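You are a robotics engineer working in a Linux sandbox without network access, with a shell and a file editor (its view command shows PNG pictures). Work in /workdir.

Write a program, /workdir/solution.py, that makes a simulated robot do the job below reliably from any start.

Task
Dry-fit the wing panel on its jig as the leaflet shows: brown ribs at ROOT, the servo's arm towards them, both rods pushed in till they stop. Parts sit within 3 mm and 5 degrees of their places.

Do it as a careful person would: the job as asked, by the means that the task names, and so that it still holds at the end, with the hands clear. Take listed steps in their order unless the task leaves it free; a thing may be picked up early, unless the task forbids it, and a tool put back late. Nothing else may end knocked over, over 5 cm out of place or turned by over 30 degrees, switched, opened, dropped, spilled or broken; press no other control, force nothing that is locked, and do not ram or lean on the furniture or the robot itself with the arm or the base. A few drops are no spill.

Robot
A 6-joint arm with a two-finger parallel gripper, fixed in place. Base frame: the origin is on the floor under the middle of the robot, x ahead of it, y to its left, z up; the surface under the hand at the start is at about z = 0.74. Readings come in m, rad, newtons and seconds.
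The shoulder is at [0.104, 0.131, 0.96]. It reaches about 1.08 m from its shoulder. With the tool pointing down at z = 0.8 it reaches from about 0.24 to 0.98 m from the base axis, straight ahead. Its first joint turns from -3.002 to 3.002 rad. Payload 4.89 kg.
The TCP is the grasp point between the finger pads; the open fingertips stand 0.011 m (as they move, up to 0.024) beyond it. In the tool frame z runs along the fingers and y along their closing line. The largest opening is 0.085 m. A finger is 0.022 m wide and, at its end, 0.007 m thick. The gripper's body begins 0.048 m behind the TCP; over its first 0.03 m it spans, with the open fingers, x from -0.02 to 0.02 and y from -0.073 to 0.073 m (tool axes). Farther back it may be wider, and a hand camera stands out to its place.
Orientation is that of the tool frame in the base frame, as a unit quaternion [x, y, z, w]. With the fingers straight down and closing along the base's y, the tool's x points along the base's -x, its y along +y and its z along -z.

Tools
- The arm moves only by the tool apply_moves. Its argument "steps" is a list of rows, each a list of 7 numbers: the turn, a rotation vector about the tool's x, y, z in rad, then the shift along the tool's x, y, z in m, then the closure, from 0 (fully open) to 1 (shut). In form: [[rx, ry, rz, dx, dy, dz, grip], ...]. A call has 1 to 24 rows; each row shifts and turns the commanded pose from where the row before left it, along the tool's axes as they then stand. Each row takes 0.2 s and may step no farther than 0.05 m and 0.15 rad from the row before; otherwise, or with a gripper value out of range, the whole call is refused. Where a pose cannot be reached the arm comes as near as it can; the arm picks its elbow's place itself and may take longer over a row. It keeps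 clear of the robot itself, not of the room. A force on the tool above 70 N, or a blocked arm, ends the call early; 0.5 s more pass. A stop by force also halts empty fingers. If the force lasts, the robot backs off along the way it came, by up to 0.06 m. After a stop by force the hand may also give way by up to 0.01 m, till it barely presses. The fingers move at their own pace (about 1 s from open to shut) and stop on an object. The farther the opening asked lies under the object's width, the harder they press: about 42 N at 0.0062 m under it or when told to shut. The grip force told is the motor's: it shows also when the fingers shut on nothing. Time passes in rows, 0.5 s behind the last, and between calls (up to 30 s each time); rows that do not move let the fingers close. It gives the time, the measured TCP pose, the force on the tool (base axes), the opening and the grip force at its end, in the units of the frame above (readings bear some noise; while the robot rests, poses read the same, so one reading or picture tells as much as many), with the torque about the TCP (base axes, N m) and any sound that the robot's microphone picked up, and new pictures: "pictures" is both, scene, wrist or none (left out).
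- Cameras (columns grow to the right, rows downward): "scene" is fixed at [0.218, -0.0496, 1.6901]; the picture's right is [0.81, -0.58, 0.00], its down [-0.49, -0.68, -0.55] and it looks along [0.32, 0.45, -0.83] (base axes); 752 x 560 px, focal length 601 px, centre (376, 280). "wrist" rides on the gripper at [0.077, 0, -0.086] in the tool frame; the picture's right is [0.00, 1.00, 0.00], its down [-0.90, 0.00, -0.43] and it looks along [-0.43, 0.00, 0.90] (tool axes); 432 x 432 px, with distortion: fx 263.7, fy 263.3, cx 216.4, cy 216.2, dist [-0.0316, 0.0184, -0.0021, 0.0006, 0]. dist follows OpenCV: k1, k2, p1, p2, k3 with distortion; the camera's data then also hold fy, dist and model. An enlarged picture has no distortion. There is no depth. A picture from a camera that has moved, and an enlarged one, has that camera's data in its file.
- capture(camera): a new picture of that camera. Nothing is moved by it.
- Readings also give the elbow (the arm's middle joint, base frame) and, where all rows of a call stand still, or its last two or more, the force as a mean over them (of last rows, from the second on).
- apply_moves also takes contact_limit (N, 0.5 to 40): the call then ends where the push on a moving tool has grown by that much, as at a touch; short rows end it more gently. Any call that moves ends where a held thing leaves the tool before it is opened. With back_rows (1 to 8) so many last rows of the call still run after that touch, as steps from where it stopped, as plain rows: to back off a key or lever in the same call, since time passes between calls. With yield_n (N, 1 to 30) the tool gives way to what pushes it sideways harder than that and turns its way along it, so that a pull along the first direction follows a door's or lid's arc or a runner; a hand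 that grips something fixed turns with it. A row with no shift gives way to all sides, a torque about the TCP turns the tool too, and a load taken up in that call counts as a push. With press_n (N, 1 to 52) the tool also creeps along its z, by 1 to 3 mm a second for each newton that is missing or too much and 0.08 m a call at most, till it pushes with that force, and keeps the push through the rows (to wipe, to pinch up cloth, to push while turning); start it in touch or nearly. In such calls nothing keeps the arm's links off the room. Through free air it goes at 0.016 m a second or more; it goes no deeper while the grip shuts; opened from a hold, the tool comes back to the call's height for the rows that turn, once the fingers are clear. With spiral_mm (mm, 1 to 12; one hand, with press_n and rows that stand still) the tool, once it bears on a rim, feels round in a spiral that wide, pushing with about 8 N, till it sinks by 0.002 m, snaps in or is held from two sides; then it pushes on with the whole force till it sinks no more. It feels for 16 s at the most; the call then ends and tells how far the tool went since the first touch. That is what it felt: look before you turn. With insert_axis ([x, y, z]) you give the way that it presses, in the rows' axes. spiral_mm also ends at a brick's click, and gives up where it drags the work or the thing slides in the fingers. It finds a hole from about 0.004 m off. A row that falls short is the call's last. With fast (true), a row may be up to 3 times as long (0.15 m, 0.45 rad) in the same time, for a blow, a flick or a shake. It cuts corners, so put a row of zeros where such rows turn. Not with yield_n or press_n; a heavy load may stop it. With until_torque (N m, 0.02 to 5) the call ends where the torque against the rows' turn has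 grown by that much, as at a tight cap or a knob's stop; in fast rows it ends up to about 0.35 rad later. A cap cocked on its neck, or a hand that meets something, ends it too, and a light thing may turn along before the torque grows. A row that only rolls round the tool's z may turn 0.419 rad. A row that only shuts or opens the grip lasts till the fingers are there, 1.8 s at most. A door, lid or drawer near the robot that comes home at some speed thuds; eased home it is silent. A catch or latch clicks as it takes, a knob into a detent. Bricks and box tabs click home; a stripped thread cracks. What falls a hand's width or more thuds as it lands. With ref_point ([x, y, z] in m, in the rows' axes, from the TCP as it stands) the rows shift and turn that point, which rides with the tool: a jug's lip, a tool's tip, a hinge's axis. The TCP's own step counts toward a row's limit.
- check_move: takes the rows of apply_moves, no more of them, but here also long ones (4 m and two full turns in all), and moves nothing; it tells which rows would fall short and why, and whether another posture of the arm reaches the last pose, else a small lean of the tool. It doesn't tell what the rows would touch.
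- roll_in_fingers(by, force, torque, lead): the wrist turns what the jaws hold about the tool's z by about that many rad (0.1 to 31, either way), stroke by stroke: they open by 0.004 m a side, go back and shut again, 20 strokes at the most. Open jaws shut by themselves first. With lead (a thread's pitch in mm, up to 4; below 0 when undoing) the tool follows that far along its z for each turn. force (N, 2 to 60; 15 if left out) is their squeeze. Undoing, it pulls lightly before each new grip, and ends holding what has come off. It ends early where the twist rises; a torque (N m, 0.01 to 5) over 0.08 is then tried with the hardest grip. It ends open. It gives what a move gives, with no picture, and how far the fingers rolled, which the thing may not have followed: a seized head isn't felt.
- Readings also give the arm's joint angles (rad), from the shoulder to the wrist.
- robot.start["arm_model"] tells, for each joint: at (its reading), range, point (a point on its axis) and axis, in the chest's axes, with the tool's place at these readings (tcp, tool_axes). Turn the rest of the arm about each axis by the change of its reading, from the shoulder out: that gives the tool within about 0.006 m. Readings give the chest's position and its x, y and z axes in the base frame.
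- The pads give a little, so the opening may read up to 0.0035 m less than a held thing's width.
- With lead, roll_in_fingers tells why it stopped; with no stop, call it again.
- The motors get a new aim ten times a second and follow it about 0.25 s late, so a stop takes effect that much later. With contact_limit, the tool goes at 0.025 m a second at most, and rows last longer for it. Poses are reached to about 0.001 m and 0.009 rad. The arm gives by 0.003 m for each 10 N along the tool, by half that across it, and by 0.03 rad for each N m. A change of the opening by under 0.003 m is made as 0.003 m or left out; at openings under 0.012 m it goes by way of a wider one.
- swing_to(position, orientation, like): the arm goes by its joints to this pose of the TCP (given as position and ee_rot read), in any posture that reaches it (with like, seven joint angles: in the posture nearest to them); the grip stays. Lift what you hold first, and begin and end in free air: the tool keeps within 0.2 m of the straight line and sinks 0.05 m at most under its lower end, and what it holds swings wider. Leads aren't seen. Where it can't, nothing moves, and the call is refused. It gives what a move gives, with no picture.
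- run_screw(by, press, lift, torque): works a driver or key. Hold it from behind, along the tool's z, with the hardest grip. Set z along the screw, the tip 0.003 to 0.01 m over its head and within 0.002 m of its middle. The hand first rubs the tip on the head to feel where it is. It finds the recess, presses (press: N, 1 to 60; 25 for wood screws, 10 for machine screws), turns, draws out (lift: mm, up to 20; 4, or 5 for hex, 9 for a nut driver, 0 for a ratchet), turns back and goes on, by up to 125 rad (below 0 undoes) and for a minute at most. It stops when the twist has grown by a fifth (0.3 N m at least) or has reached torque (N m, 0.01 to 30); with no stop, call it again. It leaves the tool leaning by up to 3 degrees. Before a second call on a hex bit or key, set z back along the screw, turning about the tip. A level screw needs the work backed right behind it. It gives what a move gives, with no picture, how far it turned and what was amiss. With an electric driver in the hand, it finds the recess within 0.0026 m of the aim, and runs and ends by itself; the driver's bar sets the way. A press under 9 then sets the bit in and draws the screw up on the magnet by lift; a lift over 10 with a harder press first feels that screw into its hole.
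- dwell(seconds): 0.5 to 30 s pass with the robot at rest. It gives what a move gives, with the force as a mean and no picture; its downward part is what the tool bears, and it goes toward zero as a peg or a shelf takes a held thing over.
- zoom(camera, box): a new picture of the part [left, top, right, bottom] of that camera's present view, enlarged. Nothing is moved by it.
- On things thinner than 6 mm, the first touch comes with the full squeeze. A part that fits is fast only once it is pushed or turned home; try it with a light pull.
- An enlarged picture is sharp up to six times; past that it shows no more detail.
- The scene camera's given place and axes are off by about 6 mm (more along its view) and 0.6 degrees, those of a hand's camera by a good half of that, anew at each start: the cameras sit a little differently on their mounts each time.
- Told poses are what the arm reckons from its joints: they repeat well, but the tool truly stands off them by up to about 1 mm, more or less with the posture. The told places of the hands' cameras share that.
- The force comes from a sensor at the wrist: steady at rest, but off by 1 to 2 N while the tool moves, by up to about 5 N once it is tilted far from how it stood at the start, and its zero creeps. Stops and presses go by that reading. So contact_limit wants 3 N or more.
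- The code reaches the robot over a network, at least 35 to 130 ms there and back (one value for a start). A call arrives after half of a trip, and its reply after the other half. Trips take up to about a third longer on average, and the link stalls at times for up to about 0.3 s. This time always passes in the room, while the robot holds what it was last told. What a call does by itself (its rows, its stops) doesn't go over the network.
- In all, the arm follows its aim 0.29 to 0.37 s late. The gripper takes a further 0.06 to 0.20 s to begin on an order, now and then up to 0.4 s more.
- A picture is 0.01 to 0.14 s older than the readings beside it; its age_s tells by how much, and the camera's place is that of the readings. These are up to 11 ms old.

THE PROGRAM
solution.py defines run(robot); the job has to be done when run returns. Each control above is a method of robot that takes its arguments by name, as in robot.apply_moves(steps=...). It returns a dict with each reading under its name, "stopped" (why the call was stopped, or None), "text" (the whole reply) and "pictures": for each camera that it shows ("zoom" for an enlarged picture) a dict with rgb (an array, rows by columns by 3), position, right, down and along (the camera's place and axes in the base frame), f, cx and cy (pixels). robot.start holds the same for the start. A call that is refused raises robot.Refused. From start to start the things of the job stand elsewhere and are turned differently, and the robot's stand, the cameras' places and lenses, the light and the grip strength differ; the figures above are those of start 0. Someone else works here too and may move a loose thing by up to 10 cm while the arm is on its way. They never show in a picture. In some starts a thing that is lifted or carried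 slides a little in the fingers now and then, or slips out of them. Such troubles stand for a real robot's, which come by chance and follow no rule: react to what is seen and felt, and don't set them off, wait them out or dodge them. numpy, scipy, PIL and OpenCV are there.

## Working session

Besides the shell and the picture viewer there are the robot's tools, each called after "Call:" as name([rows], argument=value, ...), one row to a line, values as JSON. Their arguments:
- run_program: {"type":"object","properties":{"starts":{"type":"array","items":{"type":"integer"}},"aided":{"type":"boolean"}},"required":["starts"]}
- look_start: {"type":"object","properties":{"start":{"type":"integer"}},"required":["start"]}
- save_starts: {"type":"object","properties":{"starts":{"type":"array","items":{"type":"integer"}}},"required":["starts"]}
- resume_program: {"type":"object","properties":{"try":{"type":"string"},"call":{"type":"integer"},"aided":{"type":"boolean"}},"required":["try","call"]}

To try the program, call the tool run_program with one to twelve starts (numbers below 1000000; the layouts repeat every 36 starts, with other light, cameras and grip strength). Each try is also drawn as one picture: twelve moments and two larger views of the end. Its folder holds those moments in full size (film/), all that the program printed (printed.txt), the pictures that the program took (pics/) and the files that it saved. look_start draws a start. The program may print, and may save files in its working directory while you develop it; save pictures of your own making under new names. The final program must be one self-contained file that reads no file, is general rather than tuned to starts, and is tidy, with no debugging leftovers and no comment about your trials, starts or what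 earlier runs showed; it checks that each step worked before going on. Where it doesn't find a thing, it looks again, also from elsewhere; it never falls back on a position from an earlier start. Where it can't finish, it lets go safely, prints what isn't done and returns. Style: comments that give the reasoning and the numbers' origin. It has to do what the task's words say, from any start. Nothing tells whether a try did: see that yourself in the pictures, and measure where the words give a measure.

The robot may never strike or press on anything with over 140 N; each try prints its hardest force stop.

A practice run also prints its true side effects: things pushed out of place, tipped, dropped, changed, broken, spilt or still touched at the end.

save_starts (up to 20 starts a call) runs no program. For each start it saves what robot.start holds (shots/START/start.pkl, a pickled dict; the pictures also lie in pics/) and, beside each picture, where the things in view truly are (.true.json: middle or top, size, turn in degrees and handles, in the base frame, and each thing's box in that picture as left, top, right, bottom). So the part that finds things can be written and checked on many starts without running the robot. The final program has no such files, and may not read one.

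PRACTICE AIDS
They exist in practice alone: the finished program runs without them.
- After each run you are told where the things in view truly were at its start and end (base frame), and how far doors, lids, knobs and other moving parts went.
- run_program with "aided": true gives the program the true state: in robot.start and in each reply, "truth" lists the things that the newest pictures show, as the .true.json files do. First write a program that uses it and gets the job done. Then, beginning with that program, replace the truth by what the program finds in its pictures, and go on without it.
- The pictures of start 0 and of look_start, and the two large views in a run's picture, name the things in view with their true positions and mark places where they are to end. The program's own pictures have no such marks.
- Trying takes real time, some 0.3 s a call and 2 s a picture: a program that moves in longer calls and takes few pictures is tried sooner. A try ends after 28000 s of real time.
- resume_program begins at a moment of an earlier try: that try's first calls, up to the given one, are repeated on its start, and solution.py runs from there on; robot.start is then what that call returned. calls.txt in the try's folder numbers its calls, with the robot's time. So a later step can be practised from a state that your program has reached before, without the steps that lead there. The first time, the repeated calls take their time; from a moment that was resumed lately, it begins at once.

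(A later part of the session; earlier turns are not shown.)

```bash
cd /workdir; cat src/40_search.py src/60_grip.py
```

```text
# ---------------------------------------------------------------------------------------------
# Finding things
# ---------------------------------------------------------------------------------------------

class Plan:
    """A view from above of the level z, between two corners, pieced together from pictures.
    Each spot is taken from the camera that stood most nearly over it."""

    def __init__(self, pictures, low, high, z, pitch):
        self.low, self.z, self.pitch = np.asarray(low, float), z, pitch
        x, y = np.meshgrid(*[np.arange(a, b, pitch) for a, b in zip(low, high)])
        self.points = points = np.dstack([x, y, np.full_like(x, z)])
        self.rgb, nearest = np.zeros(points.shape, np.float32), np.full(x.shape, np.inf)
        for picture in pictures:
            pixels = picture.project(points)
            away = np.linalg.norm(points - picture.eye, axis=2)
            better = ((pixels > -1) & (pixels < picture.limit + 3)).all(2) & (away < nearest)
            self.rgb[better], nearest[better] = picture.colours(pixels)[better], away[better]

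    def bars(self, image, length, width, count):
        """The best places (score, x, y, degrees) for a bar that is bright in the image and has
        darker ground on both sides and at both ends."""
        def blur(picture, along, across):
            return cv2.blur(picture, [2 * int(side / self.pitch / 2) + 1 for side in (along, across)])

        def beside(picture, distance, axis):
            return np.maximum(*[np.roll(picture, side * round(distance / self.pitch), axis)
                                for side in (-1, 1)])

        rim = min(2 + width / 12, 6)
        found, size = [], np.array(image.shape[::-1])
        # Half a step of the angle moves the bar's ends by a third of its width.
        steps = int(np.clip(180 / np.degrees(4 / 3 * min(width, 12) / length), 60, 180))
        for degrees in np.arange(steps) * 180 / steps:
            warp = cv2.getRotationMatrix2D((0, 0), degrees, 1)
            corners = np.array([(0, 0), size * (1, 0), size * (0, 1), size]) @ warp[:, :2].T
            warp[:, 2] = 20 - corners.min(0)
            turned = cv2.warpAffine(image, warp, (np.ptp(corners, axis=0) + 40).astype(int))
            core = blur(turned, 4 * rim, max(0.7 * width, width - 8))
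            ridge = core - beside(blur(turned, 4 * rim, rim), width / 2 + 1.5 * rim, 0)
            ends = beside(blur(np.maximum(ridge, 0), 2 * rim, 0), length / 2 + 3 * rim, 1)
            score = blur(ridge, length, 0) - 0.3 * ends
            for _ in range(count):
                _, best, _, (column, row) = cv2.minMaxLoc(score)
                spot = cv2.invertAffineTransform(warp) @ (column, row, 1)
                found.append((best, *(self.low + self.pitch * spot), degrees))
                half = (np.array([0.6 * length, width / 2 + 4]) / self.pitch).astype(int)
                cv2.rectangle(score, (column, row) - half, (column, row) + half, -1, cv2.FILLED)
        kept = []
        for bar in sorted(found, reverse=True):
            offsets = [carry(inverse(shift(*other[1:3]) @ turn("z", other[3])), (*bar[1:3], 0))
                       for other in kept]
            if all(abs(along) > 0.6 * length or abs(across) > width / 2 + 5 + abs(along) / 10
                   for along, across, _ in offsets):
                kept.append(bar)
            if len(kept) == count:
                break
        return kept


def spot_jig(pictures, low, high, z, pitch):
    """The jig's rough pose, but for its two ends: a white oblong of the board's size. Or None."""
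    plan = Plan(pictures, low, high, z, pitch)
    palest = plan.rgb.min(2)
    white = np.clip(palest / (np.percentile(palest, 99) + 1) / 0.3 - 1.3, 0, 1).astype(np.float32)
    score, x, y, degrees = plan.bars(white, BOARD[1], BOARD[0], 1)[0]
    return shift(x, y, z) @ turn("z", degrees - 90) if score > 0.45 else None


def fit_jig(pose, pictures, spread, bodies=(), mount_spread=(1e-3, 1e-4)):
    """Refines the jig's pose by its printed lines and its pegs. Gives the pose, the camera's
    mounting error and the share of the lines found. Both spreads are (mm, degrees)."""
    sigmas = np.repeat([spread[0], np.radians(spread[1]), mount_spread[0], np.radians(mount_spread[1])], 3)
    hand = pictures[0].owner
    mount = hand.mount_error

    def project(marks, change):
        return marks.picture.project(carry(pose @ from_vector(change[:6]), marks.points),
                                     marks.picture.told @ mount @ from_vector(change[6:]))

    change, evidence = np.zeros(12), Evidence()
    for reach, tries in ((np.clip(4 * spread[0], 3, 12), 6), (3, 0)):
        marks = [line_marks(p, pose @ from_vector(change[:6]), bodies, reach) for p in pictures]
        marks = [m for m in marks if m]
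        if marks:
            change, evidence = solve(marks, project, sigmas, change, tries)
            hand.mount_error = mount @ from_vector(change[6:])
    return pose @ from_vector(change[:6]), evidence.share


def colour_share(kind, pose, pictures, bodies=()):
    """How much of the part shows in its own colours, judged by the patch that does worst."""
    shares, seen_tints = [], []
    for points, colours in kind.patches(pose):
        tints = [p.tints(points)[seen] for p in pictures if (seen := p.sees(points, bodies)).any()]
        if tints:
            # The lamp's glare can bleach a patch in one view, so the best view counts for half.
            views = [likeness(view, colours).mean() for view in tints if 3 * len(view) > max(map(len, tints))]
            shares.append((likeness(np.concatenate(tints), colours).mean() + max(views)) / 2)
            seen_tints += tints
    if not shares:
        return 0.0
    if kind.name.endswith("rib"):
        # In shade a pale rib is as dark as a brown one, but it stays yellower: this mix of the
        # two hues is about 0 for pale wood and 0.15 for brown wood in any light.
        redness = np.median(np.concatenate(seen_tints) @ (1, 0.55, 0))
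        debug("redness", redness, np.median(np.concatenate(seen_tints), 0))
        if (redness > 0.075) != (kind.name == "brown rib"):
            return 0.5 * min(shares)
    return min(shares)


def novelty(part, pictures, known):
    """How much of the part shows in its colours where no known part would account for them.
    A known part's edges may pass for a new part at another height or on another side."""
    if any(other.place is None and other.covers(part) for other in known):
        return 0.0
    near = [other for other in known if np.linalg.norm(other.axis[:, None] - part.axis, axis=2).min() < 80]
    fresh = []
    for picture, (points, colours) in itertools.product(pictures, part.kind.patches(part.pose)):
        points = points[picture.sees(points)]
        if len(points):
            tints = picture.tints(points)
            alike = likeness(tints, colours)
            beyond = points + 100 * unit(points - picture.eye)
            for other in near:
                back = inverse(other.pose)
                behind = other.kind.solid.blocks(carry(back, beyond), carry(back, picture.eye), 1.5)
                alike *= 1 - behind * likeness(tints, other.kind.colours_at(other.pose))
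            fresh.extend(alike)
    return sum(fresh) / max(len(fresh), 1)


def best_match(kind, poses, pictures, spread, bodies=(), likely=bool):
    """The part as it shows in the pictures, fitted from whichever of the poses does best. Among
    those that do nearly as well, a likely one goes first."""
    matches = []
    for pose in poses:
        pose, evidence = fit(kind.solid, kind.paint, pose, pictures, spread, bodies)
        part = Part(kind, pose, evidence.share, colour_share(kind, pose, pictures, bodies), evidence.crossing)
        # A side with few edges would win by its share alone. In doubt, a part stands upright.
        matches.append((max(evidence.surplus, 1e-3 * part.edges) * part.colour * (1.15 if part.upright else 1), part))
    debug("match", kind.name, *["%.2f/%.2f/%d" % (m.edges, m.colour, e) for e, m in matches])
    matches.sort(key=lambda match: -match[0])
    return next((part for merit, part in matches if merit > 0.55 * matches[0][0] and likely(part)), matches[0][1])


def centred(part, pictures, bodies):
    """A long part's edges look the same when it is shifted along itself. This gives its pose,
    shifted by up to 50 mm to where its colours begin and end."""
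    solid = part.kind.solid
    if solid.size[0] < 100:
        return part.pose
    steps = int(solid.size[0] / 2)
    axis = carry(part.pose, solid.middle + np.outer(2 * np.arange(steps + 50) - steps - 49, (1, 0, 0)))
    votes = np.zeros(len(axis))
    for picture in pictures:
        votes += picture.sees(axis, bodies) * (likeness(picture.tints(axis), part.kind.colours_at(part.pose)) - 0.4)
    shifts = np.arange(-50, 51, 2)
    # The small charge on the shift keeps the pose where the pictures don't tell.
    merits = np.convolve(votes, np.ones(steps), "valid") - 0.08 * np.abs(shifts)
    return part.pose @ shift(shifts[merits.argmax()])


def identify(part, pictures, bodies, anyhow, likely):
    """The best match near the part's pose: on any of its sides, and either way round. With
    anyhow, it may also lean on something."""
    kind = part.kind
    match = best_match(kind, [part.pose], pictures, (2, 1.5, 3, 2, 1.5, 0.5 + 200 / kind.solid.size[0]), bodies)
    # White on white, a fitted part shows too little to tell its sides apart anew.
    rounds = 0 if part.let_in and match.sure else 3
    for round_ in range(rounds):
        last = match
        middle = Part(kind, centred(match, pictures, bodies))
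        poses = kind.laid(middle.ground, [np.eye(4), *kind.sides, *kind.leanings * anyhow])
        if anyhow:                      # what it rests on isn't known
            poses = [shift(*middle.middle - carry(pose, kind.solid.middle)) @ pose for pose in poses]
        if match.ends < 0.25 and kind.solid.size[0] > 300:      # its notches may be out of step
            poses += [match.pose @ shift(x) for x in (-10, 10)]
        spread = (4, 3, 5, 9, 4, 2) if anyhow and round_ == 0 else (3, 1.5, 3, 4, 2, 1)
        match = best_match(kind, [match.pose, *poses], pictures, spread, bodies, likely)
        if np.abs(match.corners - last.corners).max() < 2 or match.score < 0.05:
            break
    return best_match(kind, [match.pose], pictures, (2, 1, 1, 3, 1, 1), bodies)


def sightings(kind, upright, pictures, plan, clutter):
    """The kind's matches, upright or else on its sides, where the plan looks most like it."""
    lies = [np.eye(4)] if upright else kind.sides
    if not lies:
        return []
    size, colours = np.abs(lies[0][:2, :3]) @ kind.solid.size, kind.colours_at(lies[0])
    if kind.name == "servo":            # its red label sets it apart from all other dark things
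        size, colours = ((18, 18), SERVO_LABEL) if upright else ((28, 16), SERVO_CASE)
    # The leaflet's drawings would pass for parts, and a piece of a rack for a black one.
    allowed = plan.rgb.any(2) & ~clutter.at(clutter.paper, plan.points)
    if kind.name == "black rod" or colours is SERVO_CASE:
        allowed &= ~clutter.at(clutter.racks, plan.points)
    image = likeness(pictures[0].owner.tint(cv2.GaussianBlur(plan.rgb, (0, 0), 0.7)), colours) * allowed
    bars = plan.bars(image.astype(np.float32), *size, len(kind.places) + 3)
    spots = [shift(x, y, plan.z - 7) @ turn("z", degrees) for strength, x, y, degrees in bars if strength > 0.18]
    matches = []
    if kind.rod:                        # it hardly stands out from its cradle, whose edges do
        spots = [spot for spot in spots if not clutter.in_cradle(spot[:3, 3])
                 or abs(spot[:3, 0] @ clutter.cradle[:3, 1]) > 0.15]
        matches = [best_match(kind, [clutter.cradle @ shift(y=side * CRADLE_PITCH / 2)], pictures,
                              (4, 3, 0.3, 0.1, 0.1, 2)) for side in (-1, 1)]
    matches += [best_match(kind, kind.laid(spot, lies), pictures, (4, 3, 7, 3, 2, 1 + 150 / size[0]))
                for spot in spots]
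    return [match for match in matches if not clutter.explains(match)]


# ---------------------------------------------------------------------------------------------
# Choosing a grip
# ---------------------------------------------------------------------------------------------

@dataclass
class Grip:
    tool: np.ndarray                # the tool's pose in the part's axes while it holds it
    approach: np.ndarray            # the same before the fingers close, when it may lean sideways
    width: float
    cost: float
    balanced: bool                  # whether it is upright and over the part's centre of weight
    opening: float = None
    goal: np.ndarray = None

    @property
    def release(self):
        """The opening that lets the part go. Under 12 mm the fingers would open wider first."""
        return max(self.width + 5, 13)


def grips_on(part):
    """Every way to hold the part from above as it lies, the more natural the cheaper."""
    kind, solid = part.kind, part.kind.solid
    filling = solid.filling()
    # A small part also fits between the fingers lengthwise.
    for way in (0, 90) if solid.size[0] < 70 else (0,):
        bearing = inverse(part.squared) @ part.bearing @ turn("z", way)
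        points = carry(inverse(bearing), np.vstack([solid.points, filling]))
        centre, origin = carry(inverse(bearing), [filling.mean(0), (0, 0, solid.middle[2])])[:, 0]
        for station in np.add(kind.stations, origin):
            between = points[np.abs(points[:, 0] - station) < 11]
            if len(between):
                # Held off its centre of weight, a part that slides in the fingers also tips.
                yield from grips_at(part, bearing, station, between, abs(station - centre) / 12 + way / 45)


def grips_at(part, bearing, station, between, cost):
    """The grips at one station along the bearing, where the pads face the points between."""
    bottom, top = between[:, 2].min(), between[:, 2].max()
    rim = between[np.abs(between[:, 1] - between[:, 1].mean()) > 0.3 * np.ptp(between[:, 1]), 2].max(initial=bottom)
    if top > rim + 5:                   # an arm or a post may stand up between the fingers
        top = rim
    depths = part.kind.depths if part.upright else (min(top - bottom - 0.8, 20), (top - bottom) / 2)
    pitches = (0, -12, 12, -25, 25, -35, 35, -42, 42) + (-55, 55) * (not part.upright)
    # A thin part swings square to fingers that lean sideways; a wide one would stay askew.
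    sides = (0, -5, 5, -9, 9) if np.ptp(between[:, 1]) < 8.5 else (0,)
    for (rank, depth), flip, pitch, side in itertools.product(enumerate(depths), (0, 180), pitches, sides):
        held = between[between[:, 2] > top - depth - 1, 1]
        if np.ptp(held) < min(part.kind.solid.size) / 2:    # just the servo's arm, or a post
            continue
        # On a part that lies flat, the depth is that of the fingertips' lower corners.
        corner = 0 if part.upright else 11 * np.sin(np.radians(abs(pitch)))
        tips = bearing @ shift(station, (held.min() + held.max()) / 2, top - depth + corner)
        tool = turn("y", pitch) @ turn("z", flip) @ DOWN @ shift(z=-fingertip(np.ptp(held)))
        # The camera sees less of the part where it leans down towards it.
        tilt = abs(pitch) / (6 if (pitch < 0) == (flip == 0) else 10) + abs(side) / 2
        yield Grip(tips @ tool, tips @ turn("x", side) @ tool, np.ptp(held), cost + rank + tilt,
                   balanced=cost < 0.4 and not (tilt or rank))


def presses_on(part, gripper):
    """Poses at which the shut gripper's tips bear on the part's top, nearest to its middle first."""
    solid = part.kind.solid
    under_tips = np.array(list(itertools.product((-9, 0, 9), range(-6, 7, 2), np.arange(-30, 30, 0.5))))
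    for station, way in itertools.product(sorted(part.kind.stations, key=abs)[:9], (0, 180, 90, 270)):
        over = part.bearing @ shift(station) @ turn("z", way)
        inside = under_tips[solid.distance(carry(inverse(part.pose) @ over, under_tips)) < 0]
        if len(inside):
            pose = over @ shift(z=inside[:, 2].max()) @ DOWN @ shift(z=-fingertip(0))
            if gripper.clearance(carry(shift(z=4) @ inverse(pose) @ part.pose, solid.points), 3) > 1.5:
                yield pose


def crowding(bench, part, pose, gap):
    """A cost for the gripper at this pose: infinite if it would touch the table, the jig, a part
    or something tall, and growing as it comes near them or goes into a rack."""
    gripper = bench.hand.gripper(gap)
    points, back = carry(pose, gripper.points), inverse(pose)
    if points[:, 2].min() < bench.table - 0.6 or bench.clutter.hits(points):
        return np.inf
    room = 3.0
    for solid, place in [(JIG, bench.jig), *bench.bodies(points[points[:, 2] < pose[2, 3] + 50], but=part)]:
        room = min(solid.clearance(carry(inverse(place), points), room),
                   gripper.clearance(carry(back @ place, solid.points), room))
        if room < 0.4:
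            return np.inf
    return 1.5 * (3 - room) + 0.4 * bench.clutter.rack_depth(points)


def fingertips(pose, gap):
    return carry(pose, [(0, side * (gap / 2 + 3.5), fingertip(gap)) for side in (-1, 1)])


def wariness(part, pose, gap):
    """A cost for putting a finger where one stood when the part could not be taken."""
    tips = fingertips(pose, gap)[:, None]
    count = sum(np.linalg.norm(tips - bump, axis=2).min() < 25 for bump in part.bumps)
    return 4 * count if count < 3 else np.inf


def pinches(bench, part, pose, grip):
    """Whether the pads would shut on something else as well as the part."""
    others = np.vstack([carry(inverse(pose) @ place, solid.points) for solid, place in bench.around(part)])
    between = (np.abs(others[:, :2]) < (11, grip.width / 2 + 6)).all(1)
    return (others[between, 2] < fingertip(grip.width)).any()


def choose_grip(bench, part, goals=(), surcharge=lambda grip: 0):
    """The cheapest grip that is clear and in reach both where the part lies and at one of the
    goals (poses of the part; none means anywhere). None if there is no such grip."""
    lying, grips, best = part.squared, list(grips_on(part)), None
    for grip in grips:
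        grip.cost += surcharge(grip)
    for grip in sorted(grips, key=lambda grip: grip.cost):
        if grip.cost >= (best.cost if best else np.inf):
            break
        pose = lying @ grip.approach
        if not (reachable(pose) and reachable(shift(z=50) @ pose)):
            continue
        if pinches(bench, part, lying @ grip.tool, grip):
            continue
        grip.cost += abs(posture(pose)[1]) / 200 + wariness(part, pose, grip.width + 12)
        cost, grip.opening = min((crowding(bench, part, pose, gap) + (grip.width + 12 - gap) / 4, gap)
                                 for gap in (grip.width + 12, grip.release))
        if np.isfinite(cost) and goals:
            costs = [crowding(bench, part, goal @ grip.tool, grip.release) + abs(posture(goal @ grip.tool)[1]) / 200
                     if reachable(shift(z=70) @ goal @ grip.tool) else np.inf for goal in goals]
            cost, grip.goal = cost + min(costs), goals[np.argmin(costs)]
        grip.cost += cost
        if grip.cost < (best.cost if best else np.inf):
            best = grip
    return best
```

```bash
cd /workdir; cat src/50_bench.py
```

```text
# ---------------------------------------------------------------------------------------------
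# The bench: where the jig, the parts and everything else stand
# ---------------------------------------------------------------------------------------------

STATED_TABLE = 740
# The stretch of bench that belongs to this kit, and the same up to its front edge (jig's axes).
WORK_AREA = box((-270, 420), (-560, 490), (0, 0))
FRONT_AREA = box((-390, 290), (-560, 490), (0, 0))


def lean(pose, pivot, degrees):
    """The pose, leant towards the robot about the pivot, which brings far things into reach."""
    bearing = shift(*pivot) @ turn("z", np.degrees(np.arctan2(pivot[1], pivot[0])))
    return bearing @ turn("y", -degrees) @ inverse(bearing) @ pose


class Clutter:
    """Maps of what isn't part of the kit: racks, the leaflet, other people's things."""

    def __init__(self, plan, hand, jig):
        self.low, self.pitch, self.table = plan.low, plan.pitch, jig[2, 3] - BOARD[2]
        tints = hand.tint(cv2.GaussianBlur(plan.rgb, (0, 0), 1))
        self.bare = np.linalg.norm((tints - hand.table_tint)[..., :2], axis=2) < 0.14
        self.bare &= plan.rgb.any(2)
        self.wall = plan.points[0, self.bare.mean(0) > 0.1, 0].max()    # where the bench ends behind
        dark = (likeness(tints, FIXTURE) > 0.5) & plan.rgb.any(2)
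        self.racks = self.filtered(self.filtered(dark, cv2.MORPH_OPEN, 11), cv2.MORPH_DILATE, 9) > 0
        self.things = self.filtered(~self.bare & ~dark & plan.rgb.any(2), cv2.MORPH_CLOSE, 8)
        self.things[self.footprint(carry(jig, JIG.extremes), 12)] = 0
        # Leaflets are the only things behind the jig and the ribs' rack that fill a square of 60 mm.
        filled = cv2.blur(self.things.astype(np.float32), [int(60 / self.pitch)] * 2) > 0.8
        filled = self.filtered(filled & (plan.points[..., 0] > jig[0, 3] + 130), cv2.MORPH_DILATE, 60)
        self.leaflet = np.cumsum(filled & self.things, axis=1) > 0
        # Another job's leaflet may stand in line with ours at the map's edge, and hardly show.
        rim = np.abs(plan.points[..., 1] - plan.points[..., 1].mean()) > len(self.bare) * self.pitch / 2 - 30
        self.leaflet |= rim & (plan.points[..., 0] > jig[0, 3] + 200)
        self.paper = self.filtered(self.leaflet | (plan.points[..., 0] > self.wall), cv2.MORPH_DILATE, 14) > 0
        _, x, y, degrees = plan.bars(dark.astype(np.float32), *CRADLE, 1)[0]
        self.cradle = shift(x, y, self.table + CRADLE_SEAT) @ turn("z", degrees)
        self.heights = None

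    def filtered(self, image, operation, width):
        return cv2.morphologyEx(image.astype(np.uint8), operation, np.ones([int(width / self.pitch)] * 2))

    def footprint(self, corners, margin):
        outline = cv2.convexHull(((corners[:, :2] - self.low) / self.pitch).astype(np.int32))
        image = cv2.fillConvexPoly(np.zeros(self.bare.shape, np.uint8), outline, 1)
        return cv2.polylines(image, [outline], True, 1, int(2 * margin / self.pitch)) > 0

    def rate_heights(self, parts):
        """What is left besides the parts may be 70 mm high. A leaflet is 265 mm high and leans
        back by 0.6 mm for each mm of height. All get a margin of 10 mm."""
        for part in parts:
            self.things[self.footprint(part.corners, 8)] = 0
            if part.kind.name == "servo tray":                  # it hides the post that it rests on
                self.racks |= self.footprint(part.corners, 1)
        wedge = np.minimum(np.cumsum(self.leaflet, axis=1) * self.pitch / 0.6, 275)
        heights = np.where(self.leaflet, wedge, 70 * self.filtered(self.things, cv2.MORPH_OPEN, 16))
        self.heights = cv2.dilate(heights.astype(np.float32), np.ones([int(20 / self.pitch)] * 2))

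    def at(self, image, points):
        cells = np.round((points[..., :2] - self.low) / self.pitch).astype(int)
        cells = np.clip(cells, 0, np.array(image.shape[::-1]) - 1)
        return image[cells[..., 1], cells[..., 0]]

    def in_cradle(self, point):
        return (np.abs(carry(inverse(self.cradle), point)[:2]) < np.divide(CRADLE, 2)).all()

    def explains(self, part):
        """Whether a sighting may be just the edge of the leaflet or the wall or, for a rod, that
        of a rack. With its label hidden, the servo looks like any dark thing that stood there."""
        if self.at(self.paper, part.axis).mean() > 0.7 or part.middle[0] > self.wall - 60:
            return True
        if part.kind.name == "servo" and part.pose[2, 2] < 0.7:
            return self.at(self.racks | (self.things > 0), part.corners).mean() > 0.4
        return part.kind.rod and self.at(self.racks, part.axis).mean() > 0.8 and not self.in_cradle(part.middle)

    def hits(self, points):
        """Whether any of the points may touch something tall. Nothing is known of what stands
        more than 80 mm to the left and right of the map: it may be a wall."""
        half = len(self.bare) * self.pitch / 2
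        beyond = (np.abs(points[:, 1] - self.low[1] - half) > half + 80) | (points[:, 0] > self.wall - 15)
        heights = np.where(beyond, np.inf, self.at(self.heights, points))
        return ((heights > 0) & (points[:, 2] < self.table + heights)).any()

    def rack_depth(self, points):
        """How deep the points may go into a rack: with their pegs, racks are 18 mm high."""
        return (self.table + 19 - points[self.at(self.racks, points), 2]).max(initial=0)

    def rack_inroad(self, points):
        """How far the points reach sideways into a rack's plate, which is 8 mm thick or more."""
        inside = cv2.distanceTransform(self.racks.astype(np.uint8), cv2.DIST_L2, 3) * self.pitch
        return self.at(inside, points[points[:, 2] < self.table + 7]).max(initial=0)

    def tops(self, points):
        """How high whatever stands under each of the points may be: a part may have hidden a rack."""
        return self.table + np.maximum(18 * ~self.at(self.bare, points), self.at(self.heights, points))


class Bench:
    def __init__(self, hand):
        self.hand, self.parts = hand, []
        self.jig = self.clutter = None

    @property
    def table(self):
        return self.jig[2, 3] - BOARD[2]

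    def bodies(self, near, but=None, margin=60):
        """The solids and poses of the parts that come within the margin of the points' box."""
        low, high = near.min(0) - margin, near.max(0) + margin
        return [(part.kind.solid, part.pose) for part in self.parts if part is not but
                and (part.corners.max(0) > low).all() and (part.corners.min(0) < high).all()]

    def around(self, part):
        """What may hide or touch the part."""
        return [(JIG, self.jig), *self.bodies(part.corners, but=part)]

    # Getting about ---------------------------------------------------------------------------

    def go(self, target, level, load=np.empty((0, 3))):
        """Takes the hand to the target by a way at that level or higher on which neither the
        gripper nor its load (points in the tool's axes) meets anything tall."""
        hand = self.hand
        points = np.vstack([hand.gripper(hand.gap).points[::3], load])

        def clear(way):
            poses = [blend(start, end, share) for start, end in zip(way, way[1:-1])
                     for share in np.linspace(0, 1, 12)]
            inside = all(np.hypot(*pose[:2, 3]) > 300 and reachable(pose, 10) for pose in way[1:-2])
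            return inside and not any(self.clutter.hits(carry(pose, points)) for pose in poses)

        ways = [hand.way(target, level + rise, retreat)
                for rise in (0, 50, 120, 250) for retreat in (0, 50, 100, 170)]
        way = next(filter(clear, ways), None) if self.clutter else ways[0]
        if way is None:
            raise Mishap("there is no clear way for the arm")
        if len(load):                   # it may have slid in the fingers and hang lower
            stop = hand.move(*way[:-1]) or hand.move(target, stride=4, contact_limit=6)
        else:
            stop = hand.move(*way)
        if stop:
            debug("STOP", stop)
            raise Mishap("the arm was stopped on its way")

    def hover(self, pose):
        """Takes the empty hand to a pose from which to look, as near to this one as it reaches."""
        for _ in range(5):
            if not reachable(pose, 30):
                pose = lean(pose, (pose @ CAMERA)[:3, 3], 5)
        while not reachable(pose, 30) and np.hypot(*pose[:2, 3]) > 500:
            pose = shift(*-10 * unit(pose[:2, 3])) @ pose
        self.go(pose, STATED_TABLE + 120)

    # The jig ---------------------------------------------------------------------------------

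    def find_jig(self):
        """Spots the jig in the scene camera, else in the wrist camera, and then makes sure of it
        from right above. The hand stays over the leaflet's height until the jig is known."""
        hand, level = self.hand, STATED_TABLE + BOARD[2]
        above = shift(450, 0, STATED_TABLE + 340) @ DOWN
        for bearing in (None, 0, 25, -25, 50, -50):
            if bearing is not None:
                self.go(turn("z", bearing) @ above, above[2, 3])
            for picture in (hand.scene(), hand.picture()):
                rough = spot_jig([picture], (200, -900), (1100, 900), level, 4)
                if rough is None:
                    continue
                self.go(shift(*rough[:2, 3] - (30, 0), above[2, 3]) @ DOWN, above[2, 3])
                view = hand.picture()
                rough = spot_jig([view], rough[:2, 3] - 260, rough[:2, 3] + 260, level, 2)
                if rough is None:
                    continue
                views = [view, *[hand.enlarged((x, 140), 216) for x in (130, 302)]]
                rough = fit(BARE_BOARD, None, rough, views, (5, 5, 5, 0.5, 0.5, 1.5))[0]
                # The spars' lines lie off centre, which tells ROOT from TIP.
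                self.jig, score = max((fit_jig(rough @ turn("z", way), views, (1, 0.2))
                                       for way in (0, 180)), key=lambda found: found[1])
                debug("jig", to_vector(self.jig), score)
                if score > 0.4:
                    return views
        raise Trouble("the jig is nowhere to be seen")

    def calibrate(self, views):
        """Finds how the camera truly sits on the hand, and the jig to a tenth of a millimetre,
        from views of the jig with the hand turned and tilted."""
        hand = self.hand
        # The turns grow by degrees, so that the error never shows as a jump from one printed
        # line to the next, which is only 3.7 mm away.
        for x, y, z, yaw, pitch in ((-10, 0, 170, 0, 0), (-10, 0, 130, 12, 10), (-10, 0, 110, 35, 22),
                                    (0, -20, 100, 90, 0), (0, -40, 100, 90, -25), (-20, 0, 100, -20, -20),
                                    (0, 30, 100, -90, -20), (0, 0, 110, -90, 20)):
            self.hover(self.jig @ shift(x, y, z) @ turn("z", yaw) @ turn("y", pitch) @ DOWN)
            views += [hand.picture(), hand.enlarged((216, 130), 216)]
            self.jig, score = fit_jig(self.jig, views, (2, 0.4), mount_spread=(2, 0.4))
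        debug("calibrate", to_vector(self.jig), score, to_vector(hand.mount_error) * [1, 1, 1, 1e3, 1e3, 1e3])
        if score < 0.4:
            raise Trouble("the jig's lines don't agree between the views")
        spots = carry(self.jig, [(x, y, 0) for x in range(-60, 61, 20) for y in range(-132, 133, 44)])
        ring = carry(self.jig, [(x, y, -BOARD[2]) for x in (-180, -150, -120, 125) for y in range(-160, 161, 20)])
        # The first view shows the jig with the table round it, and sets the brightness. Its white
        # may be overexposed, so the hue comes from wherever the jig isn't.
        whites = np.concatenate([view.samples(spots) for view in views])
        hue = np.median(unit(whites[whites.max(1) < 245]), 0)
        hand.white = hue * (np.median(views[0].samples(spots), 0) / hue).max()
        hand.table_tint = hand.tint(np.median(views[0].samples(ring), 0))
        debug("white", hand.white, np.median(views[0].samples(spots), 0), hand.table_tint)

    # The parts -------------------------------------------------------------------------------

    def overfly(self, area):
        """Pictures that cover the area (corners in the jig's axes), mostly twice over."""
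        hand, pictures = self.hand, []
        first, last = np.clip([area[:, 1].min() + 50, area[:, 1].max() - 80], -510, 410)
        rows = np.linspace(first, last, max(2, 1 + int(np.ceil((last - first) / 150))))
        if carry(inverse(self.jig), hand.aim[:3, 3])[1] > rows.mean():
            rows = rows[::-1]
        hand.open_to(FULL_GAP)
        for y in rows:
            # From this height the picture's two upper quarters cover 650 by 300 mm of bench.
            # Beside the leaflet there is less bench to cover.
            x = np.clip(area[:, 0].mean() + 10, -80, np.interp(y, (-150, 300), (85, 20)))
            self.hover(self.jig @ shift(x, y - 50, 325) @ turn("z", -90) @ DOWN)
            pictures += [hand.enlarged((x, 108), 216) for x in (108, 324)]
        return pictures

    def plan(self, pictures, area, height):
        corners = carry(self.jig, area)
        return Plan(pictures, corners.min(0)[:2], corners.max(0)[:2], self.table + height, 1.25)

    def survey(self, wanted):
        """Maps the bench and finds the wanted parts, which stand on the table or in racks."""
        pictures = self.overfly(WORK_AREA)
        plan = self.plan(pictures, WORK_AREA, 16)
        clutter = Clutter(plan, self.hand, self.jig)
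        missing = collections.Counter(wanted)
        # Most parts stand upright; those that aren't found so are looked for on their sides.
        for upright in (True, False):
            matches = [match for kind in +missing for match in sightings(kind, upright, pictures, plan, clutter)]
            for match in sorted(matches, key=lambda match: -match.score):
                taken = any(match.covers(part) or part.covers(match) for part in self.parts)
                if match.sure and missing[match.kind] and not taken:
                    missing[match.kind] -= 1
                    self.parts.append(match)
        clutter.rate_heights(self.parts)
        self.clutter = clutter
        debug_plan(plan, clutter)

    def find(self, kind, gone=None):
        """Finds one more part of the kind: first near where one has gone missing, then anywhere,
        then from elsewhere. It may lie on the table, on the jig or on what is fitted there."""
        # A white strip on the white jig doesn't show in a plan, but its edges still fit where it
        # is likely to be: in its place, or under the spot where it went missing.
        areas, likely = [WORK_AREA, FRONT_AREA], [self.jig @ place for place in kind.places]
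        if gone:
            beside = [Part(kind, shift(*across * gone.bearing[:3, 1]) @ gone.pose) for across in (0, -12, 12)]
            likely += [shift(z=-self.fall(part)) @ part.pose for part in beside]
            x, y, _ = carry(inverse(self.jig), gone.middle)
            reach = 130 + kind.solid.size[0] / 2
            near = box((x - reach, x + reach), (y - reach, y + reach), (0, 0))
            areas.insert(0, np.clip(near, FRONT_AREA[0], WORK_AREA[-1]))
        for area in areas:
            pictures = self.overfly(area)
            plans = [self.plan(pictures, area, height) for height in (8, 26, 46)]
            matches = [match for plan, upright in itertools.product(plans, (True, False))
                       for match in sightings(kind, upright, pictures, plan, self.clutter)]
            matches += [best_match(kind, [pose], pictures, (5, 5, 4, 3, 1, 2)) for pose in likely]
            # From afar even a faint match is worth a close look, unless a known part explains it.
            promise = {match: match.edges * min(match.colour, novelty(match, pictures, self.parts))
                       for match in matches}
            matches = sorted((match for match in matches if promise[match] > 0.04), key=promise.get, reverse=True)
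            distinct = [match for k, match in enumerate(matches) if all(
                np.linalg.norm(match.middle - better.middle) > 6 for better in matches[:k])]
            for part in distinct[:6]:
                debug("try", part.middle, part.edges, part.colour, promise[part] / part.edges)
                if self.confirm(part):
                    self.parts.append(part)
                    return part
        raise Lost(f"no further {kind.name} is to be seen")

    def vantage(self, part, bearing, slant):
        """A hand pose whose camera sees the part, slanting by so many degrees along the bearing:
        the nearest and most upright one that is in reach and clear of everything."""
        gripper, target = self.hand.gripper(FULL_GAP).points, part.middle
        # From 250 mm, both ends of a strip are in the picture.
        nearest = 250 if part.kind.solid.size[0] > 300 else 210
        for distance, degrees in itertools.product((nearest, 270, 320, 380), range(0, 46, 5)):
            eye = shift(*target) @ turn("z", bearing) @ turn("y", -slant) @ shift(z=distance)
            pose = shift(*eye[:3, 3]) @ turn("z", bearing) @ DOWN @ shift(*-CAMERA[:3, 3])
            pose = lean(pose, target, degrees)
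            points = carry(pose, gripper)
            if (reachable(pose, 25) and np.hypot(*pose[:2, 3]) > 300 and points[:, 2].min() > self.table + 75
                    and not self.clutter.hits(points - (0, 0, 15))):
                return distance + 3 * degrees, pose
        return np.inf, None

    def inspect(self, part):
        """Close pictures of the part, taken across its length at two slants."""
        hand, options = self.hand, []
        for side in (-90, 90):
            costs, poses = zip(*[self.vantage(part, heading(part.bearing) + side, slant)
                                 for slant in (28, -6)])
            if np.isfinite(sum(costs)):
                options.append((sum(costs) + 0.2 * abs(posture(poses[0])[1]), poses))
        pictures = []
        for pose in min(options, key=lambda option: option[0])[1] if options else ():
            self.go(pose, self.table + 110)
            if hand.gap < FULL_GAP - 2:
                hand.open_to(FULL_GAP)
            pictures += self.close_ups(part)
        return pictures

    def close_ups(self, part):
        """Enlarged pictures that between them show the whole part."""
        corners = carry(inverse(self.hand.pose @ CAMERA), part.corners)
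        pixels = PICTURE_SIZE / 2 + FOCAL_LENGTH * corners[:, :2] / corners[:, 2:]
        low, high = np.clip([pixels.min(0) - 22, pixels.max(0) + 22], 0, PICTURE_SIZE)
        count = 1 + int(high[0] - low[0] > 260)
        size = max((high[0] - low[0]) / count, high[1] - low[1], PICTURE_SIZE / 5)
        return [self.hand.enlarged((x, (low[1] + high[1]) / 2), size)
                for x in np.linspace(low[0], high[0], 2 * count + 1)[1::2]]

    def confirm(self, part):
        """Looks closely at a part and settles its pose, its side and which way round it lies.
        Returns whether it is there. One that has fallen, or been knocked, may lean on something."""
        new, floated = part not in self.parts, False
        for _ in range(4):
            pictures, before = self.inspect(part), part.middle
            if not pictures:
                return False
            match = identify(part, pictures, self.around(part), anyhow=new or part.snags > 0,
                             likely=lambda guess: not self.sunk(guess) and self.fall(guess, part) < 3)
            if part.kind.rod:
                match = self.at_rest(match, pictures, self.around(part))
            # The edge of a board or a sheet may pass for a long part, but it has no ends.
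            if new: debug("novelty", novelty(match, pictures, self.parts))
            if (not match.sure or match.ends < 0.1 or self.sunk(match) or self.clutter.explains(match)
                    or new and novelty(match, pictures, self.parts) < 0.3):
                debug("refused", match.middle, match.edges, match.colour, match.ends)
                return False
            part.pose, part.edges, part.colour = match.pose, match.edges, match.colour
            if np.linalg.norm(part.middle - before) > 8 and not floated:
                continue
            # With nothing to hold it up there, it is looked at again lower down. After that,
            # only a very good match is believed.
            fall = self.fall(part)
            if fall < 3 or floated:
                if floated: debug("floated", fall, part.edges)
                return fall < 3 or part.edges > 0.45
            part.pose, floated = shift(z=-fall) @ part.pose, True
        return False

    def fall(self, part, but=None):
        """How far the part could sink before something but that one held up both of its halves."""
        solid, falls = part.kind.solid, []
        along = part.bearing[:3, 0] @ part.pose[:3, :3]
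        for side in (-1, 1):
            def half(points):
                return points[side * (points - solid.middle) @ along > -0.1 * solid.size[0]]

            points = carry(part.pose, half(solid.points))
            most = (points[:, 2] - self.clutter.tops(points)).min() - 4 * self.clutter.in_cradle(part.middle)
            others = [(JIG, self.jig), *self.bodies(points, but or part, margin=most + 2)]
            rims = np.vstack([carry(pose, other.points) for other, pose in others])
            depth = 0
            # Its edges may come down on something, or its faces on something's edges.
            while (depth < most and solid.clearance(half(carry(inverse(part.pose), rims + (0, 0, depth))), 1) >= 1
                   and all(other.clearance(carry(inverse(pose), points - (0, 0, depth)), 1) >= 1 for other, pose in others)):
                depth += 1
            falls.append(depth)
        return max(falls)

    def at_rest(self, rod, pictures, bodies):
        """A rod's shading hides its outline, and a band of it may pass for the whole rod at
        another height. So it is also fitted as lying level on the table or in the cradle."""
        rest = self.table + CRADLE_SEAT * self.clutter.in_cradle(rod.middle)
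        if rod.middle[2] > rest + 18:
            return rod
        level = shift(*rod.middle[:2], rest) @ turn("z", heading(rod.bearing))
        resting = best_match(rod.kind, [level @ shift(y=y) for y in (-3, 0, 3)], pictures,
                             (2, 1, 0.1, 0.1, 0.05, 1), bodies)
        debug("rest", rod.middle, rod.score, resting.middle, resting.score)
        return resting if resting.score > 0.7 * rod.score else rod

    def sunk(self, part):
        """Whether a sighting puts the part into the table or the jig's board."""
        points = carry(inverse(self.jig), part.vertices)
        over_board = (np.abs(points[:, :2]) < np.divide(BOARD[:2], 2) - 3).all(1)
        return points[:, 2].min() < -BOARD[2] - 4 or (points[over_board, 2] < -3).sum() > 1

    def vacant(self, points, but):
        """Whether the table is bare at the points, with no part but that one within 8 mm."""
        on_map = self.clutter.at(self.clutter.bare, points) | (points[:, 0] < self.clutter.low[0] + 30)
        return on_map.mean() > 0.97 and all(
            np.hypot(*(carry(pose, solid.points)[:, None] - points)[..., :2].T).min() > 8
            for solid, pose in self.bodies(points, but))

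    def off_jig(self, part, margin):
        """Whether the part lies that far outside the board, seen from above."""
        return (np.abs(carry(inverse(self.jig), part.axis)[:, :2]) > np.divide(BOARD[:2], 2) + margin).any(1).all()

    def on_bare_table(self, part, but=None):
        return np.abs(part.ground[2, 3] - self.table) < 4 and self.vacant(part.axis, but or part)

    def free_spots(self, part):
        """Ground frames on bare table in front of the jig, with room for the part and the fingers."""
        half = part.kind.solid.size[0] / 2 + 15
        patch = np.array([(x, y, 0) for x in np.linspace(-half, half, 30) for y in range(-40, 41, 8)])
        for y, x in itertools.product((0, -80, 80, -160, 160, -240, 240), (-165, -195, -220)):
            ground = self.jig @ shift(x, y, -BOARD[2]) @ turn("z", 90)
            if self.vacant(carry(ground, patch), but=part):
                yield ground
```

```bash
cd /workdir; sed -n 1,320p src/70_job.py
```

```text
# ---------------------------------------------------------------------------------------------
# The job
# ---------------------------------------------------------------------------------------------

ROD_START = 96      # a rod's nose stands 8 mm before the first rib when it is this far out
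ROD_LEFT = 27       # the fingers stand 4 mm before the jig's end stops when it is this far out
SHUT = 1.5          # the thinnest part reads as 4 mm between the fingers, and nothing as under 1 mm


class Job:
    def __init__(self, robot):
        self.hand = Hand(robot)
        self.bench = Bench(self.hand)
        self.steps = [(kind, place) for kind in make_kit() for place in kind.places]
        self.part = self.grip = None    # what the hand holds, and how
        self.held = None                # that part's pose in the tool's axes, as last seen
        self.last = None                # the part last worked on
        self.in_doubt = False           # whether fitted parts may have been upset
        self.missed = set()             # the kinds for which a search has been in vain
        self.mishaps = set()

    # Taking and carrying ---------------------------------------------------------------------

    def take(self, part, grip):
        """Grips and lifts the part. Returns whether it lies between the pads as planned."""
        hand, bench, kind = self.hand, self.bench, part.kind
        debug("plan", to_vector(part.squared @ grip.approach @ inverse(DOWN)) * [1, 1, 1, 57, 57, 57], grip.cost, grip.opening, grip.width)
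        hand.open_to(grip.opening)
        # A last look from just above, in case someone has moved it meanwhile.
        bench.go(shift(z=45) @ part.squared @ grip.approach, bench.table + 110)
        match = best_match(kind, [part.pose], [hand.picture()], (0.5, 0.7, 0.4, 1, 0.2, 0.3), bench.around(part))
        debug("hover", to_vector(inverse(part.pose) @ match.pose) * [1, 1, 1, 57, 57, 57])
        if match.edges < 0.4 * part.edges and match.colour < 0.6 * part.colour:
            raise self.snag(part, part.squared @ grip.approach, f"the {kind.name} is no longer where it was")
        part.pose = match.pose
        pose = part.squared @ grip.approach
        over = part.corners[:, 2].max() + 10 + fingertip(grip.opening) - pose[2, 3]
        stop = (hand.move(shift(z=min(over, 45)) @ pose, stride=5, contact_limit=5)
                or hand.move(pose, stride=1.5, contact_limit=4))
        if stop and hand.pose[2, 3] > pose[2, 3] + 1.5:
            raise self.snag(part, pose, f"the fingers met something on their way down to the {kind.name}")
        if hand.force[2] > 3:
            hand.move(shift(z=1) @ hand.aim)
        picture = hand.picture()
        hand.open_to(0)
        debug("grip", stop and "stop", hand.gap, grip.width, hand.reading["grip_force"], hand.force, (picture.hand - pose)[:3, 3])
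        # The pads centre the part and square it up; its length, height and slope stay as they were.
        off = to_vector(inverse(pose) @ picture.hand)
        if hand.gap < SHUT:
            hand.open_to(grip.opening)
            part.snags += 1             # this counts twice
            raise self.snag(part, pose, f"the fingers shut on nothing at the {kind.name}")
        self.part, self.grip = part, grip
        self.held = inverse(grip.tool @ from_vector(off * (1, 0, 1, 0, 1, 0)))
        as_planned, grip.width = abs(hand.gap - grip.width) < 3, hand.gap
        if hand.move(shift(z=20) @ hand.aim, stride=3, contact_limit=10):
            self.check_hold()
            self.let_go()
            raise self.snag(part, pose, f"the {kind.name} is stuck")
        part.snags, part.bumps = 0, []
        return as_planned

    def snag(self, part, pose, what):
        """Notes that the part could not be taken at this pose of the tool."""
        part.snags += 1
        part.bumps.append(fingertips(pose, self.hand.gap))
        return Mishap(what)

    def check_hold(self):
        hand, part = self.hand, self.part
        part.pose = hand.pose @ self.held
        if hand.gap < SHUT:
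            part.edges, self.part, self.in_doubt = 0, None, True
            raise Mishap(f"the {part.kind.name} is not between the fingers")
        if abs(hand.gap - self.grip.width) > 3:
            self.grip.width, self.in_doubt = hand.gap, True
            raise Mishap(f"the {part.kind.name} has turned between the fingers")

    def carry_to(self, pose):
        """Takes the held part to the pose, 12 mm over the highest thing near its way."""
        hand, bench, solid = self.hand, self.bench, self.part.kind.solid
        tools = (hand.aim, pose @ inverse(self.held))
        load = carry(self.held, solid.points[::3])
        hanging = max(-(np.vstack([load, hand.gripper(hand.gap).points]) @ tool[2, :3]).min() for tool in tools)
        ends = np.array([(*tool[:2, 3], bench.table) for tool in tools])
        near = bench.bodies(ends, but=self.part, margin=np.linalg.norm(load, axis=1).max() + 25)
        # The cradle and the tray's post are lower than a spar on the jig.
        top = max([bench.jig[2, 3] + 14, *[carry(at, body.extremes)[:, 2].max() for body, at in near]])
        try:
            bench.go(tools[1], top + 12 + hanging, load)
        finally:
            self.check_hold()

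    def sight(self, slides=(), margin=1):
        """Measures how the part sits in the fingers. It may have slid down by one of the slides
        (mm), if that explains the picture better by the margin (a factor)."""
        hand, kind = self.hand, self.part.kind
        self.check_hold()
        # This square shows the part from the fingers to 100 mm before them.
        picture = hand.enlarged((216, 170), 220)
        pose = picture.hand @ self.held
        match = best_match(kind, [pose], [picture], (0.6, 0.2, 0.3, 0.3, 0.3, 0.2))
        slid = [best_match(kind, [shift(z=-slide) @ pose], [picture], (1, 0.2, 1.2, 0.5, 1, 0.2)) for slide in slides]
        best = max([match, *slid], key=lambda other: other.edges * (margin if other is match else 1))
        debug("held", to_vector(inverse(pose) @ best.pose) * [1, 1, 1, 57, 57, 57], match.edges, *[m.edges for m in slid])
        debug_truth(hand, Part(kind, pose), best)
        if best is not match: debug("SLID", (best.pose - pose)[2, 3])
        self.held = inverse(picture.hand) @ best.pose

    def offsets(self, goal):
        """How the held part stands off the goal (a pose in the jig's axes): the move in the base
        frame that would take it there, and how far its corners are off along the jig's axes."""
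        bench, part = self.bench, self.part
        self.check_hold()
        picture = self.hand.picture()
        part.pose = picture.hand @ self.held
        # The arm's reckoning is off by up to 1 mm, so the jig is fitted anew in the same picture.
        jig, score = fit_jig(bench.jig, [picture], (0.25, 0.04), bench.bodies(carry(bench.jig, JIG.extremes)))
        misses = carry(inverse(jig), part.corners) - carry(goal, part.kind.solid.extremes)
        debug("   jig", to_vector(inverse(bench.jig) @ jig)[:3], score, "miss", misses.mean(0), np.ptp(misses, axis=0) / 2)
        return jig @ goal @ inverse(part.pose), misses

    def line_up(self, goal, leeway, retreat):
        """Brings the held part to within leeway of the goal, all in the jig's axes. The arm ignores
        shifts under 1 mm and turns under half a degree, so it retreats and comes back. Each turn
        lands up to 0.3 degrees off, so the tool isn't turned again once its heading is good."""
        hand, retreat = self.hand, shift(*self.bench.jig[:3, :3] @ retreat)
        for attempt in range(8):
            if np.linalg.norm(hand.force) > 8:                  # tilted, the sensor is off by 5 N
                hand.move(shift(z=15) @ hand.aim, stride=3, contact_limit=10)
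                self.in_doubt = True
                raise Mishap(f"something is in the way of the {self.part.kind.name}")
            correction, misses = self.offsets(goal)
            allowed = np.multiply(leeway, 1 + attempt / 8)
            if (np.abs(misses) < allowed).all():
                return
            target = blend(hand.aim, correction @ hand.aim, 1 if attempt == 0 else 0.7)
            away = retreat @ target @ turn("z", 1.5)
            if (np.ptp(misses, axis=0) < 1.3 * allowed).all():
                share = 0.9 if np.abs(misses.mean(0)).max() > 1 else 0.6
                target = shift(*-share * self.bench.jig[:3, :3] @ misses.mean(0)) @ hand.aim
                away = retreat @ target
            hand.move(away, target, stride=6)

    def let_go(self):
        hand = self.hand
        self.part.pose = hand.pose @ self.held
        hand.open_to(self.grip.release)
        self.part = None
        hand.move(shift(z=45) @ hand.aim, stride=8)

    # Laying a part ready ---------------------------------------------------------------------

    def parking(self, lies):
        """A pose over bare table for the held part, in the first of the lies that the hand can give it."""
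        hand, bench, kind = self.hand, self.bench, self.part.kind
        grounds = list(itertools.islice(bench.free_spots(self.part), 6))
        ways = (0, 180) if kind.solid.size[0] > 70 else (0, 90, 180, 270)
        for lie, ground in itertools.product(lies, grounds):
            tools = []
            for way in ways:
                tool = kind.laid(ground @ turn("z", way), [lie])[0] @ inverse(self.held)
                rise = bench.table + 0.5 - carry(tool, hand.gripper(hand.gap).points)[:, 2].min()
                tool = shift(z=max(rise, 0)) @ tool
                # Leant back by over 45 degrees, the wrist would come down on the table's edge.
                if (rise < 9 and reachable(tool) and tool[0, 2] < 0.7
                        and np.isfinite(crowding(bench, self.part, tool, hand.gap))):
                    tools.append(tool)
            if tools:
                return min(tools, key=lambda tool: abs(posture(tool)[1])) @ self.held
        raise Mishap(f"there is no bare table on which to lay the {kind.name}")

    def park(self, *lies):
        """Lowers the held part onto bare table until it, or the fingertips, touch. Failing the
        lies, it goes down as it hangs under a hand that points straight down."""
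        hanging = Part(self.part.kind, DOWN @ self.held)
        askew = frame((inverse(hanging.bearing) @ hanging.pose)[:3, :3])
        self.carry_to(shift(z=22) @ self.parking([*lies, hanging.lie, askew]))
        self.hand.move(shift(z=-34) @ self.hand.aim, stride=1.5, contact_limit=4)
        self.check_hold()

    def stand_up(self):
        """Rights a thin part that is held flat, by its edges. The hand tips up until the part
        stands on its foot on the lower pad and leans by 24 degrees: more than it takes to topple
        a spar (16), and less than it takes to slide. The fingers open a little, it falls towards
        the palm, and they shut on its faces."""
        hand, bench, solid = self.hand, self.bench, self.part.kind.solid
        # The hand tips towards the robot, in front of the jig. Its wrist then hangs 180 mm
        # under the TCP, and has to clear the wing.
        spot = carry(bench.jig, (-150, 0, 250))
        outward = shift(*spot) @ turn("z", np.degrees(np.arctan2(spot[1], spot[0])))
        rolled = DOWN @ turn("z", -90 if self.held[1, 2] > 0 else 90)
        self.carry_to(outward @ rolled @ self.held)
        stop = hand.move(outward @ turn("y", 114) @ rolled)
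        if not stop:
            hand.open_to(self.grip.width + 4)
            hand.open_to(0)
        debug("topple", stop, hand.gap)
        toppled = hand.gap < solid.size[1] + 2
        if toppled:
            station = carry(inverse(self.held), (0, 0, 0))[0]
            foot = shift(z=fingertip(solid.size[1]) - 3.2)
            self.held = foot @ turn("z", 180 * (self.held[0, 0] > 0)) @ inverse(DOWN) @ shift(-station)
        self.grip.width = hand.gap
        hand.move(outward @ rolled)
        self.check_hold()
        self.park()
        if toppled:
            # Its foot is 3 mm inside the fingertips: it drops that far, and is squared up again.
            hand.open_to(self.grip.release)
            hand.open_to(0)

    def press_along(self, start, way, then=np.zeros(3)):
        """Feels down for a touch near the start, and goes along the way, pressing with 4 N. Then it
        goes a little farther without pressing, and rises. Returns the way that it went pressing."""
        hand = self.hand
        self.bench.go(shift(z=15) @ start, self.bench.table + 110)
        if not hand.move(shift(z=-4) @ start, stride=1, contact_limit=3):
            raise Mishap("the fingertips found nothing to press on")
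        debug("touch", (hand.pose - start)[2, 3], hand.force)
        touch = hand.aim
        stop = hand.move(touch, shift(*way) @ touch, stride=max(0.9, np.linalg.norm(way) / 20), press_n=4, contact_limit=12)
        debug("pressed", stop, hand.force, (hand.pose - touch)[:3, 3])
        end = hand.aim = hand.pose
        hand.move(shift(*then) @ end, shift(*then + (0, 0, 45)) @ end, stride=8)
        return (end - touch)[:3, 3] * (1, 1, 0)

    def roll_over(self, part):
        """Tips a long part that lies on the table onto its next side. An edge strip is too wide to
        topple between the fingers, and a hand that turned it would have one finger under it. So
        one pad presses on its top, near the edge, and draws that forward until the part falls
        over. Returns whether there was room for that."""
        hand, bench, solid = self.hand, self.bench, part.kind.solid
        # In these axes it has to roll towards +y. Upside down, its high back has to come first.
        lying = inverse(part.ground) @ part.pose
        forward = lying[1, 2] < 0 if lying[2, 2] > -0.5 else lying[1, 1] > 0
        ground = shift(z=bench.table - part.ground[2, 3]) @ part.ground @ turn("z", 0 if forward else 180)
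        section = carry(inverse(ground) @ part.pose, solid.corners)[:, 1:]
        section[:, 1] -= section[:, 1].min()
        top = section[:, 1].max()
        # The pad's edge is rounded: it bears 2 mm farther out than its face.
        edge, gap = section[section[:, 1] > top - 2.8, 0].max() - 5.5, 45
        start = min([ground @ shift(0, edge - gap / 2, top) @ turn("z", way) @ DOWN @ shift(z=-fingertip(gap))
                     for way in (0, 180)], key=lambda pose: abs(posture(pose)[1]))
        ahead = ground[:3, 1]
        rolled = Part(part.kind, shift(*12 * ahead) @ part.pose)
        debug("roll", edge, top)
        if not (bench.on_bare_table(part) and bench.on_bare_table(rolled, but=part) and all(
                reachable(pose) and crowding(bench, part, pose, gap) < 3
                for pose in (start, shift(*20 * ahead - (0, 0, top - 2)) @ start))):
            return False
        hand.open_to(gap)
        self.press_along(start, (top + 2) * ahead, then=4 * ahead)
        part.pose = shift(*-6 * ahead) @ rolled.pose
        return True

    def drag(self, part):
        """Presses the shut fingertips on the part's top and draws it to where the fingers can get
        round it or, failing that, as far as it will slide. The pads grip it better than the bench."""
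        hand, bench = self.hand, self.bench
        # Raised a little, its points are clear of what it rests on.
        points = carry(part.pose, part.kind.solid.points) + (0, 0, 1.5)
        plumb = [grip for grip in grips_on(part) if (part.squared @ grip.approach)[:3, 2] @ part.bearing[:3, 2] < -0.999]
        presses = list(filter(reachable, presses_on(part, hand.gripper(0))))

        def slides(way):
            passed = np.vstack([points + share * way for share in np.linspace(0.1, 1, 10)])
            return (passed[:, 0].min() > bench.clutter.low[0] - 60 and not bench.clutter.hits(passed)
                    and bench.clutter.rack_inroad(passed) < bench.clutter.rack_inroad(points) + 2
                    and all(solid.clearance(carry(inverse(pose), passed), 1) > 0
                            for solid, pose in [(JIG, bench.jig), *bench.bodies(passed, but=part)]))

        def cost(way):
            poses = [(shift(*way) @ part.squared @ grip.tool, grip) for grip in plumb[::2]]
            costs = [grip.cost + crowding(bench, part, pose, grip.width + 12) + wariness(part, pose, grip.width + 12)
                     for pose, grip in poses if not pinches(bench, part, pose, grip)]
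            return min([*np.add(costs, np.linalg.norm(way) / 20), 100 - np.linalg.norm(way)])

        # It is hemmed in along the jig's axes, or along its own.
        bearings = np.add.outer([heading(bench.jig), heading(part.bearing)], (0, 90, 180, 270)).ravel()
        ways = [carry(turn("z", degrees), (length, 0, 0)) for length in (10, 22, 45, 90) for degrees in bearings]
        for way, press in itertools.product(sorted(filter(slides, ways), key=cost), presses):
            if all(np.isfinite(crowding(bench, part, shift(*share * way) @ press, 0)) for share in (0, 0.5, 1)):
                debug("drag", way, cost(way))
                hand.open_to(0)
                part.pose = shift(*self.press_along(press, way)) @ part.pose
                return
        part.snags += 2
        raise Mishap(f"there is no room for the fingers round the {part.kind.name}")

    def lay_aside(self, part, in_the_way):
        """Lays aside one of the other loose parts that are in the way. Returns whether it did, or
        found that one of them is gone."""
        bench = self.bench
        for other in bench.parts:
            if other is not part and other.place is None and other.snags < 4 and in_the_way(other):
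                if not bench.confirm(other):
                    bench.parts.remove(other)
                    return True
                if choose_grip(bench, other):
                    debug("aside", other.kind.name)
                    self.lay_ready(other)
                    return True
        return False

    def make_room(self, part):
        """Lays aside a part that stands within a finger's room (14 mm), or else drags the part clear."""
        points = carry(part.pose, part.kind.solid.points)
        if not self.lay_aside(part, lambda other: other.kind.solid.clearance(carry(inverse(other.pose), points), 14) < 14):
            self.drag(part)

    def lay_ready(self, part):
        """Takes one step towards having the part upright, with room for the fingers."""
        kind = part.kind
        thin, small = kind.solid.size[1] < 5, kind.solid.size[0] < 70
        flat = thin and abs(part.pose[2, 1]) > 0.98
        if not (flat or small or part.upright) and self.roll_over(part):
            return

        def pitched(held):
```

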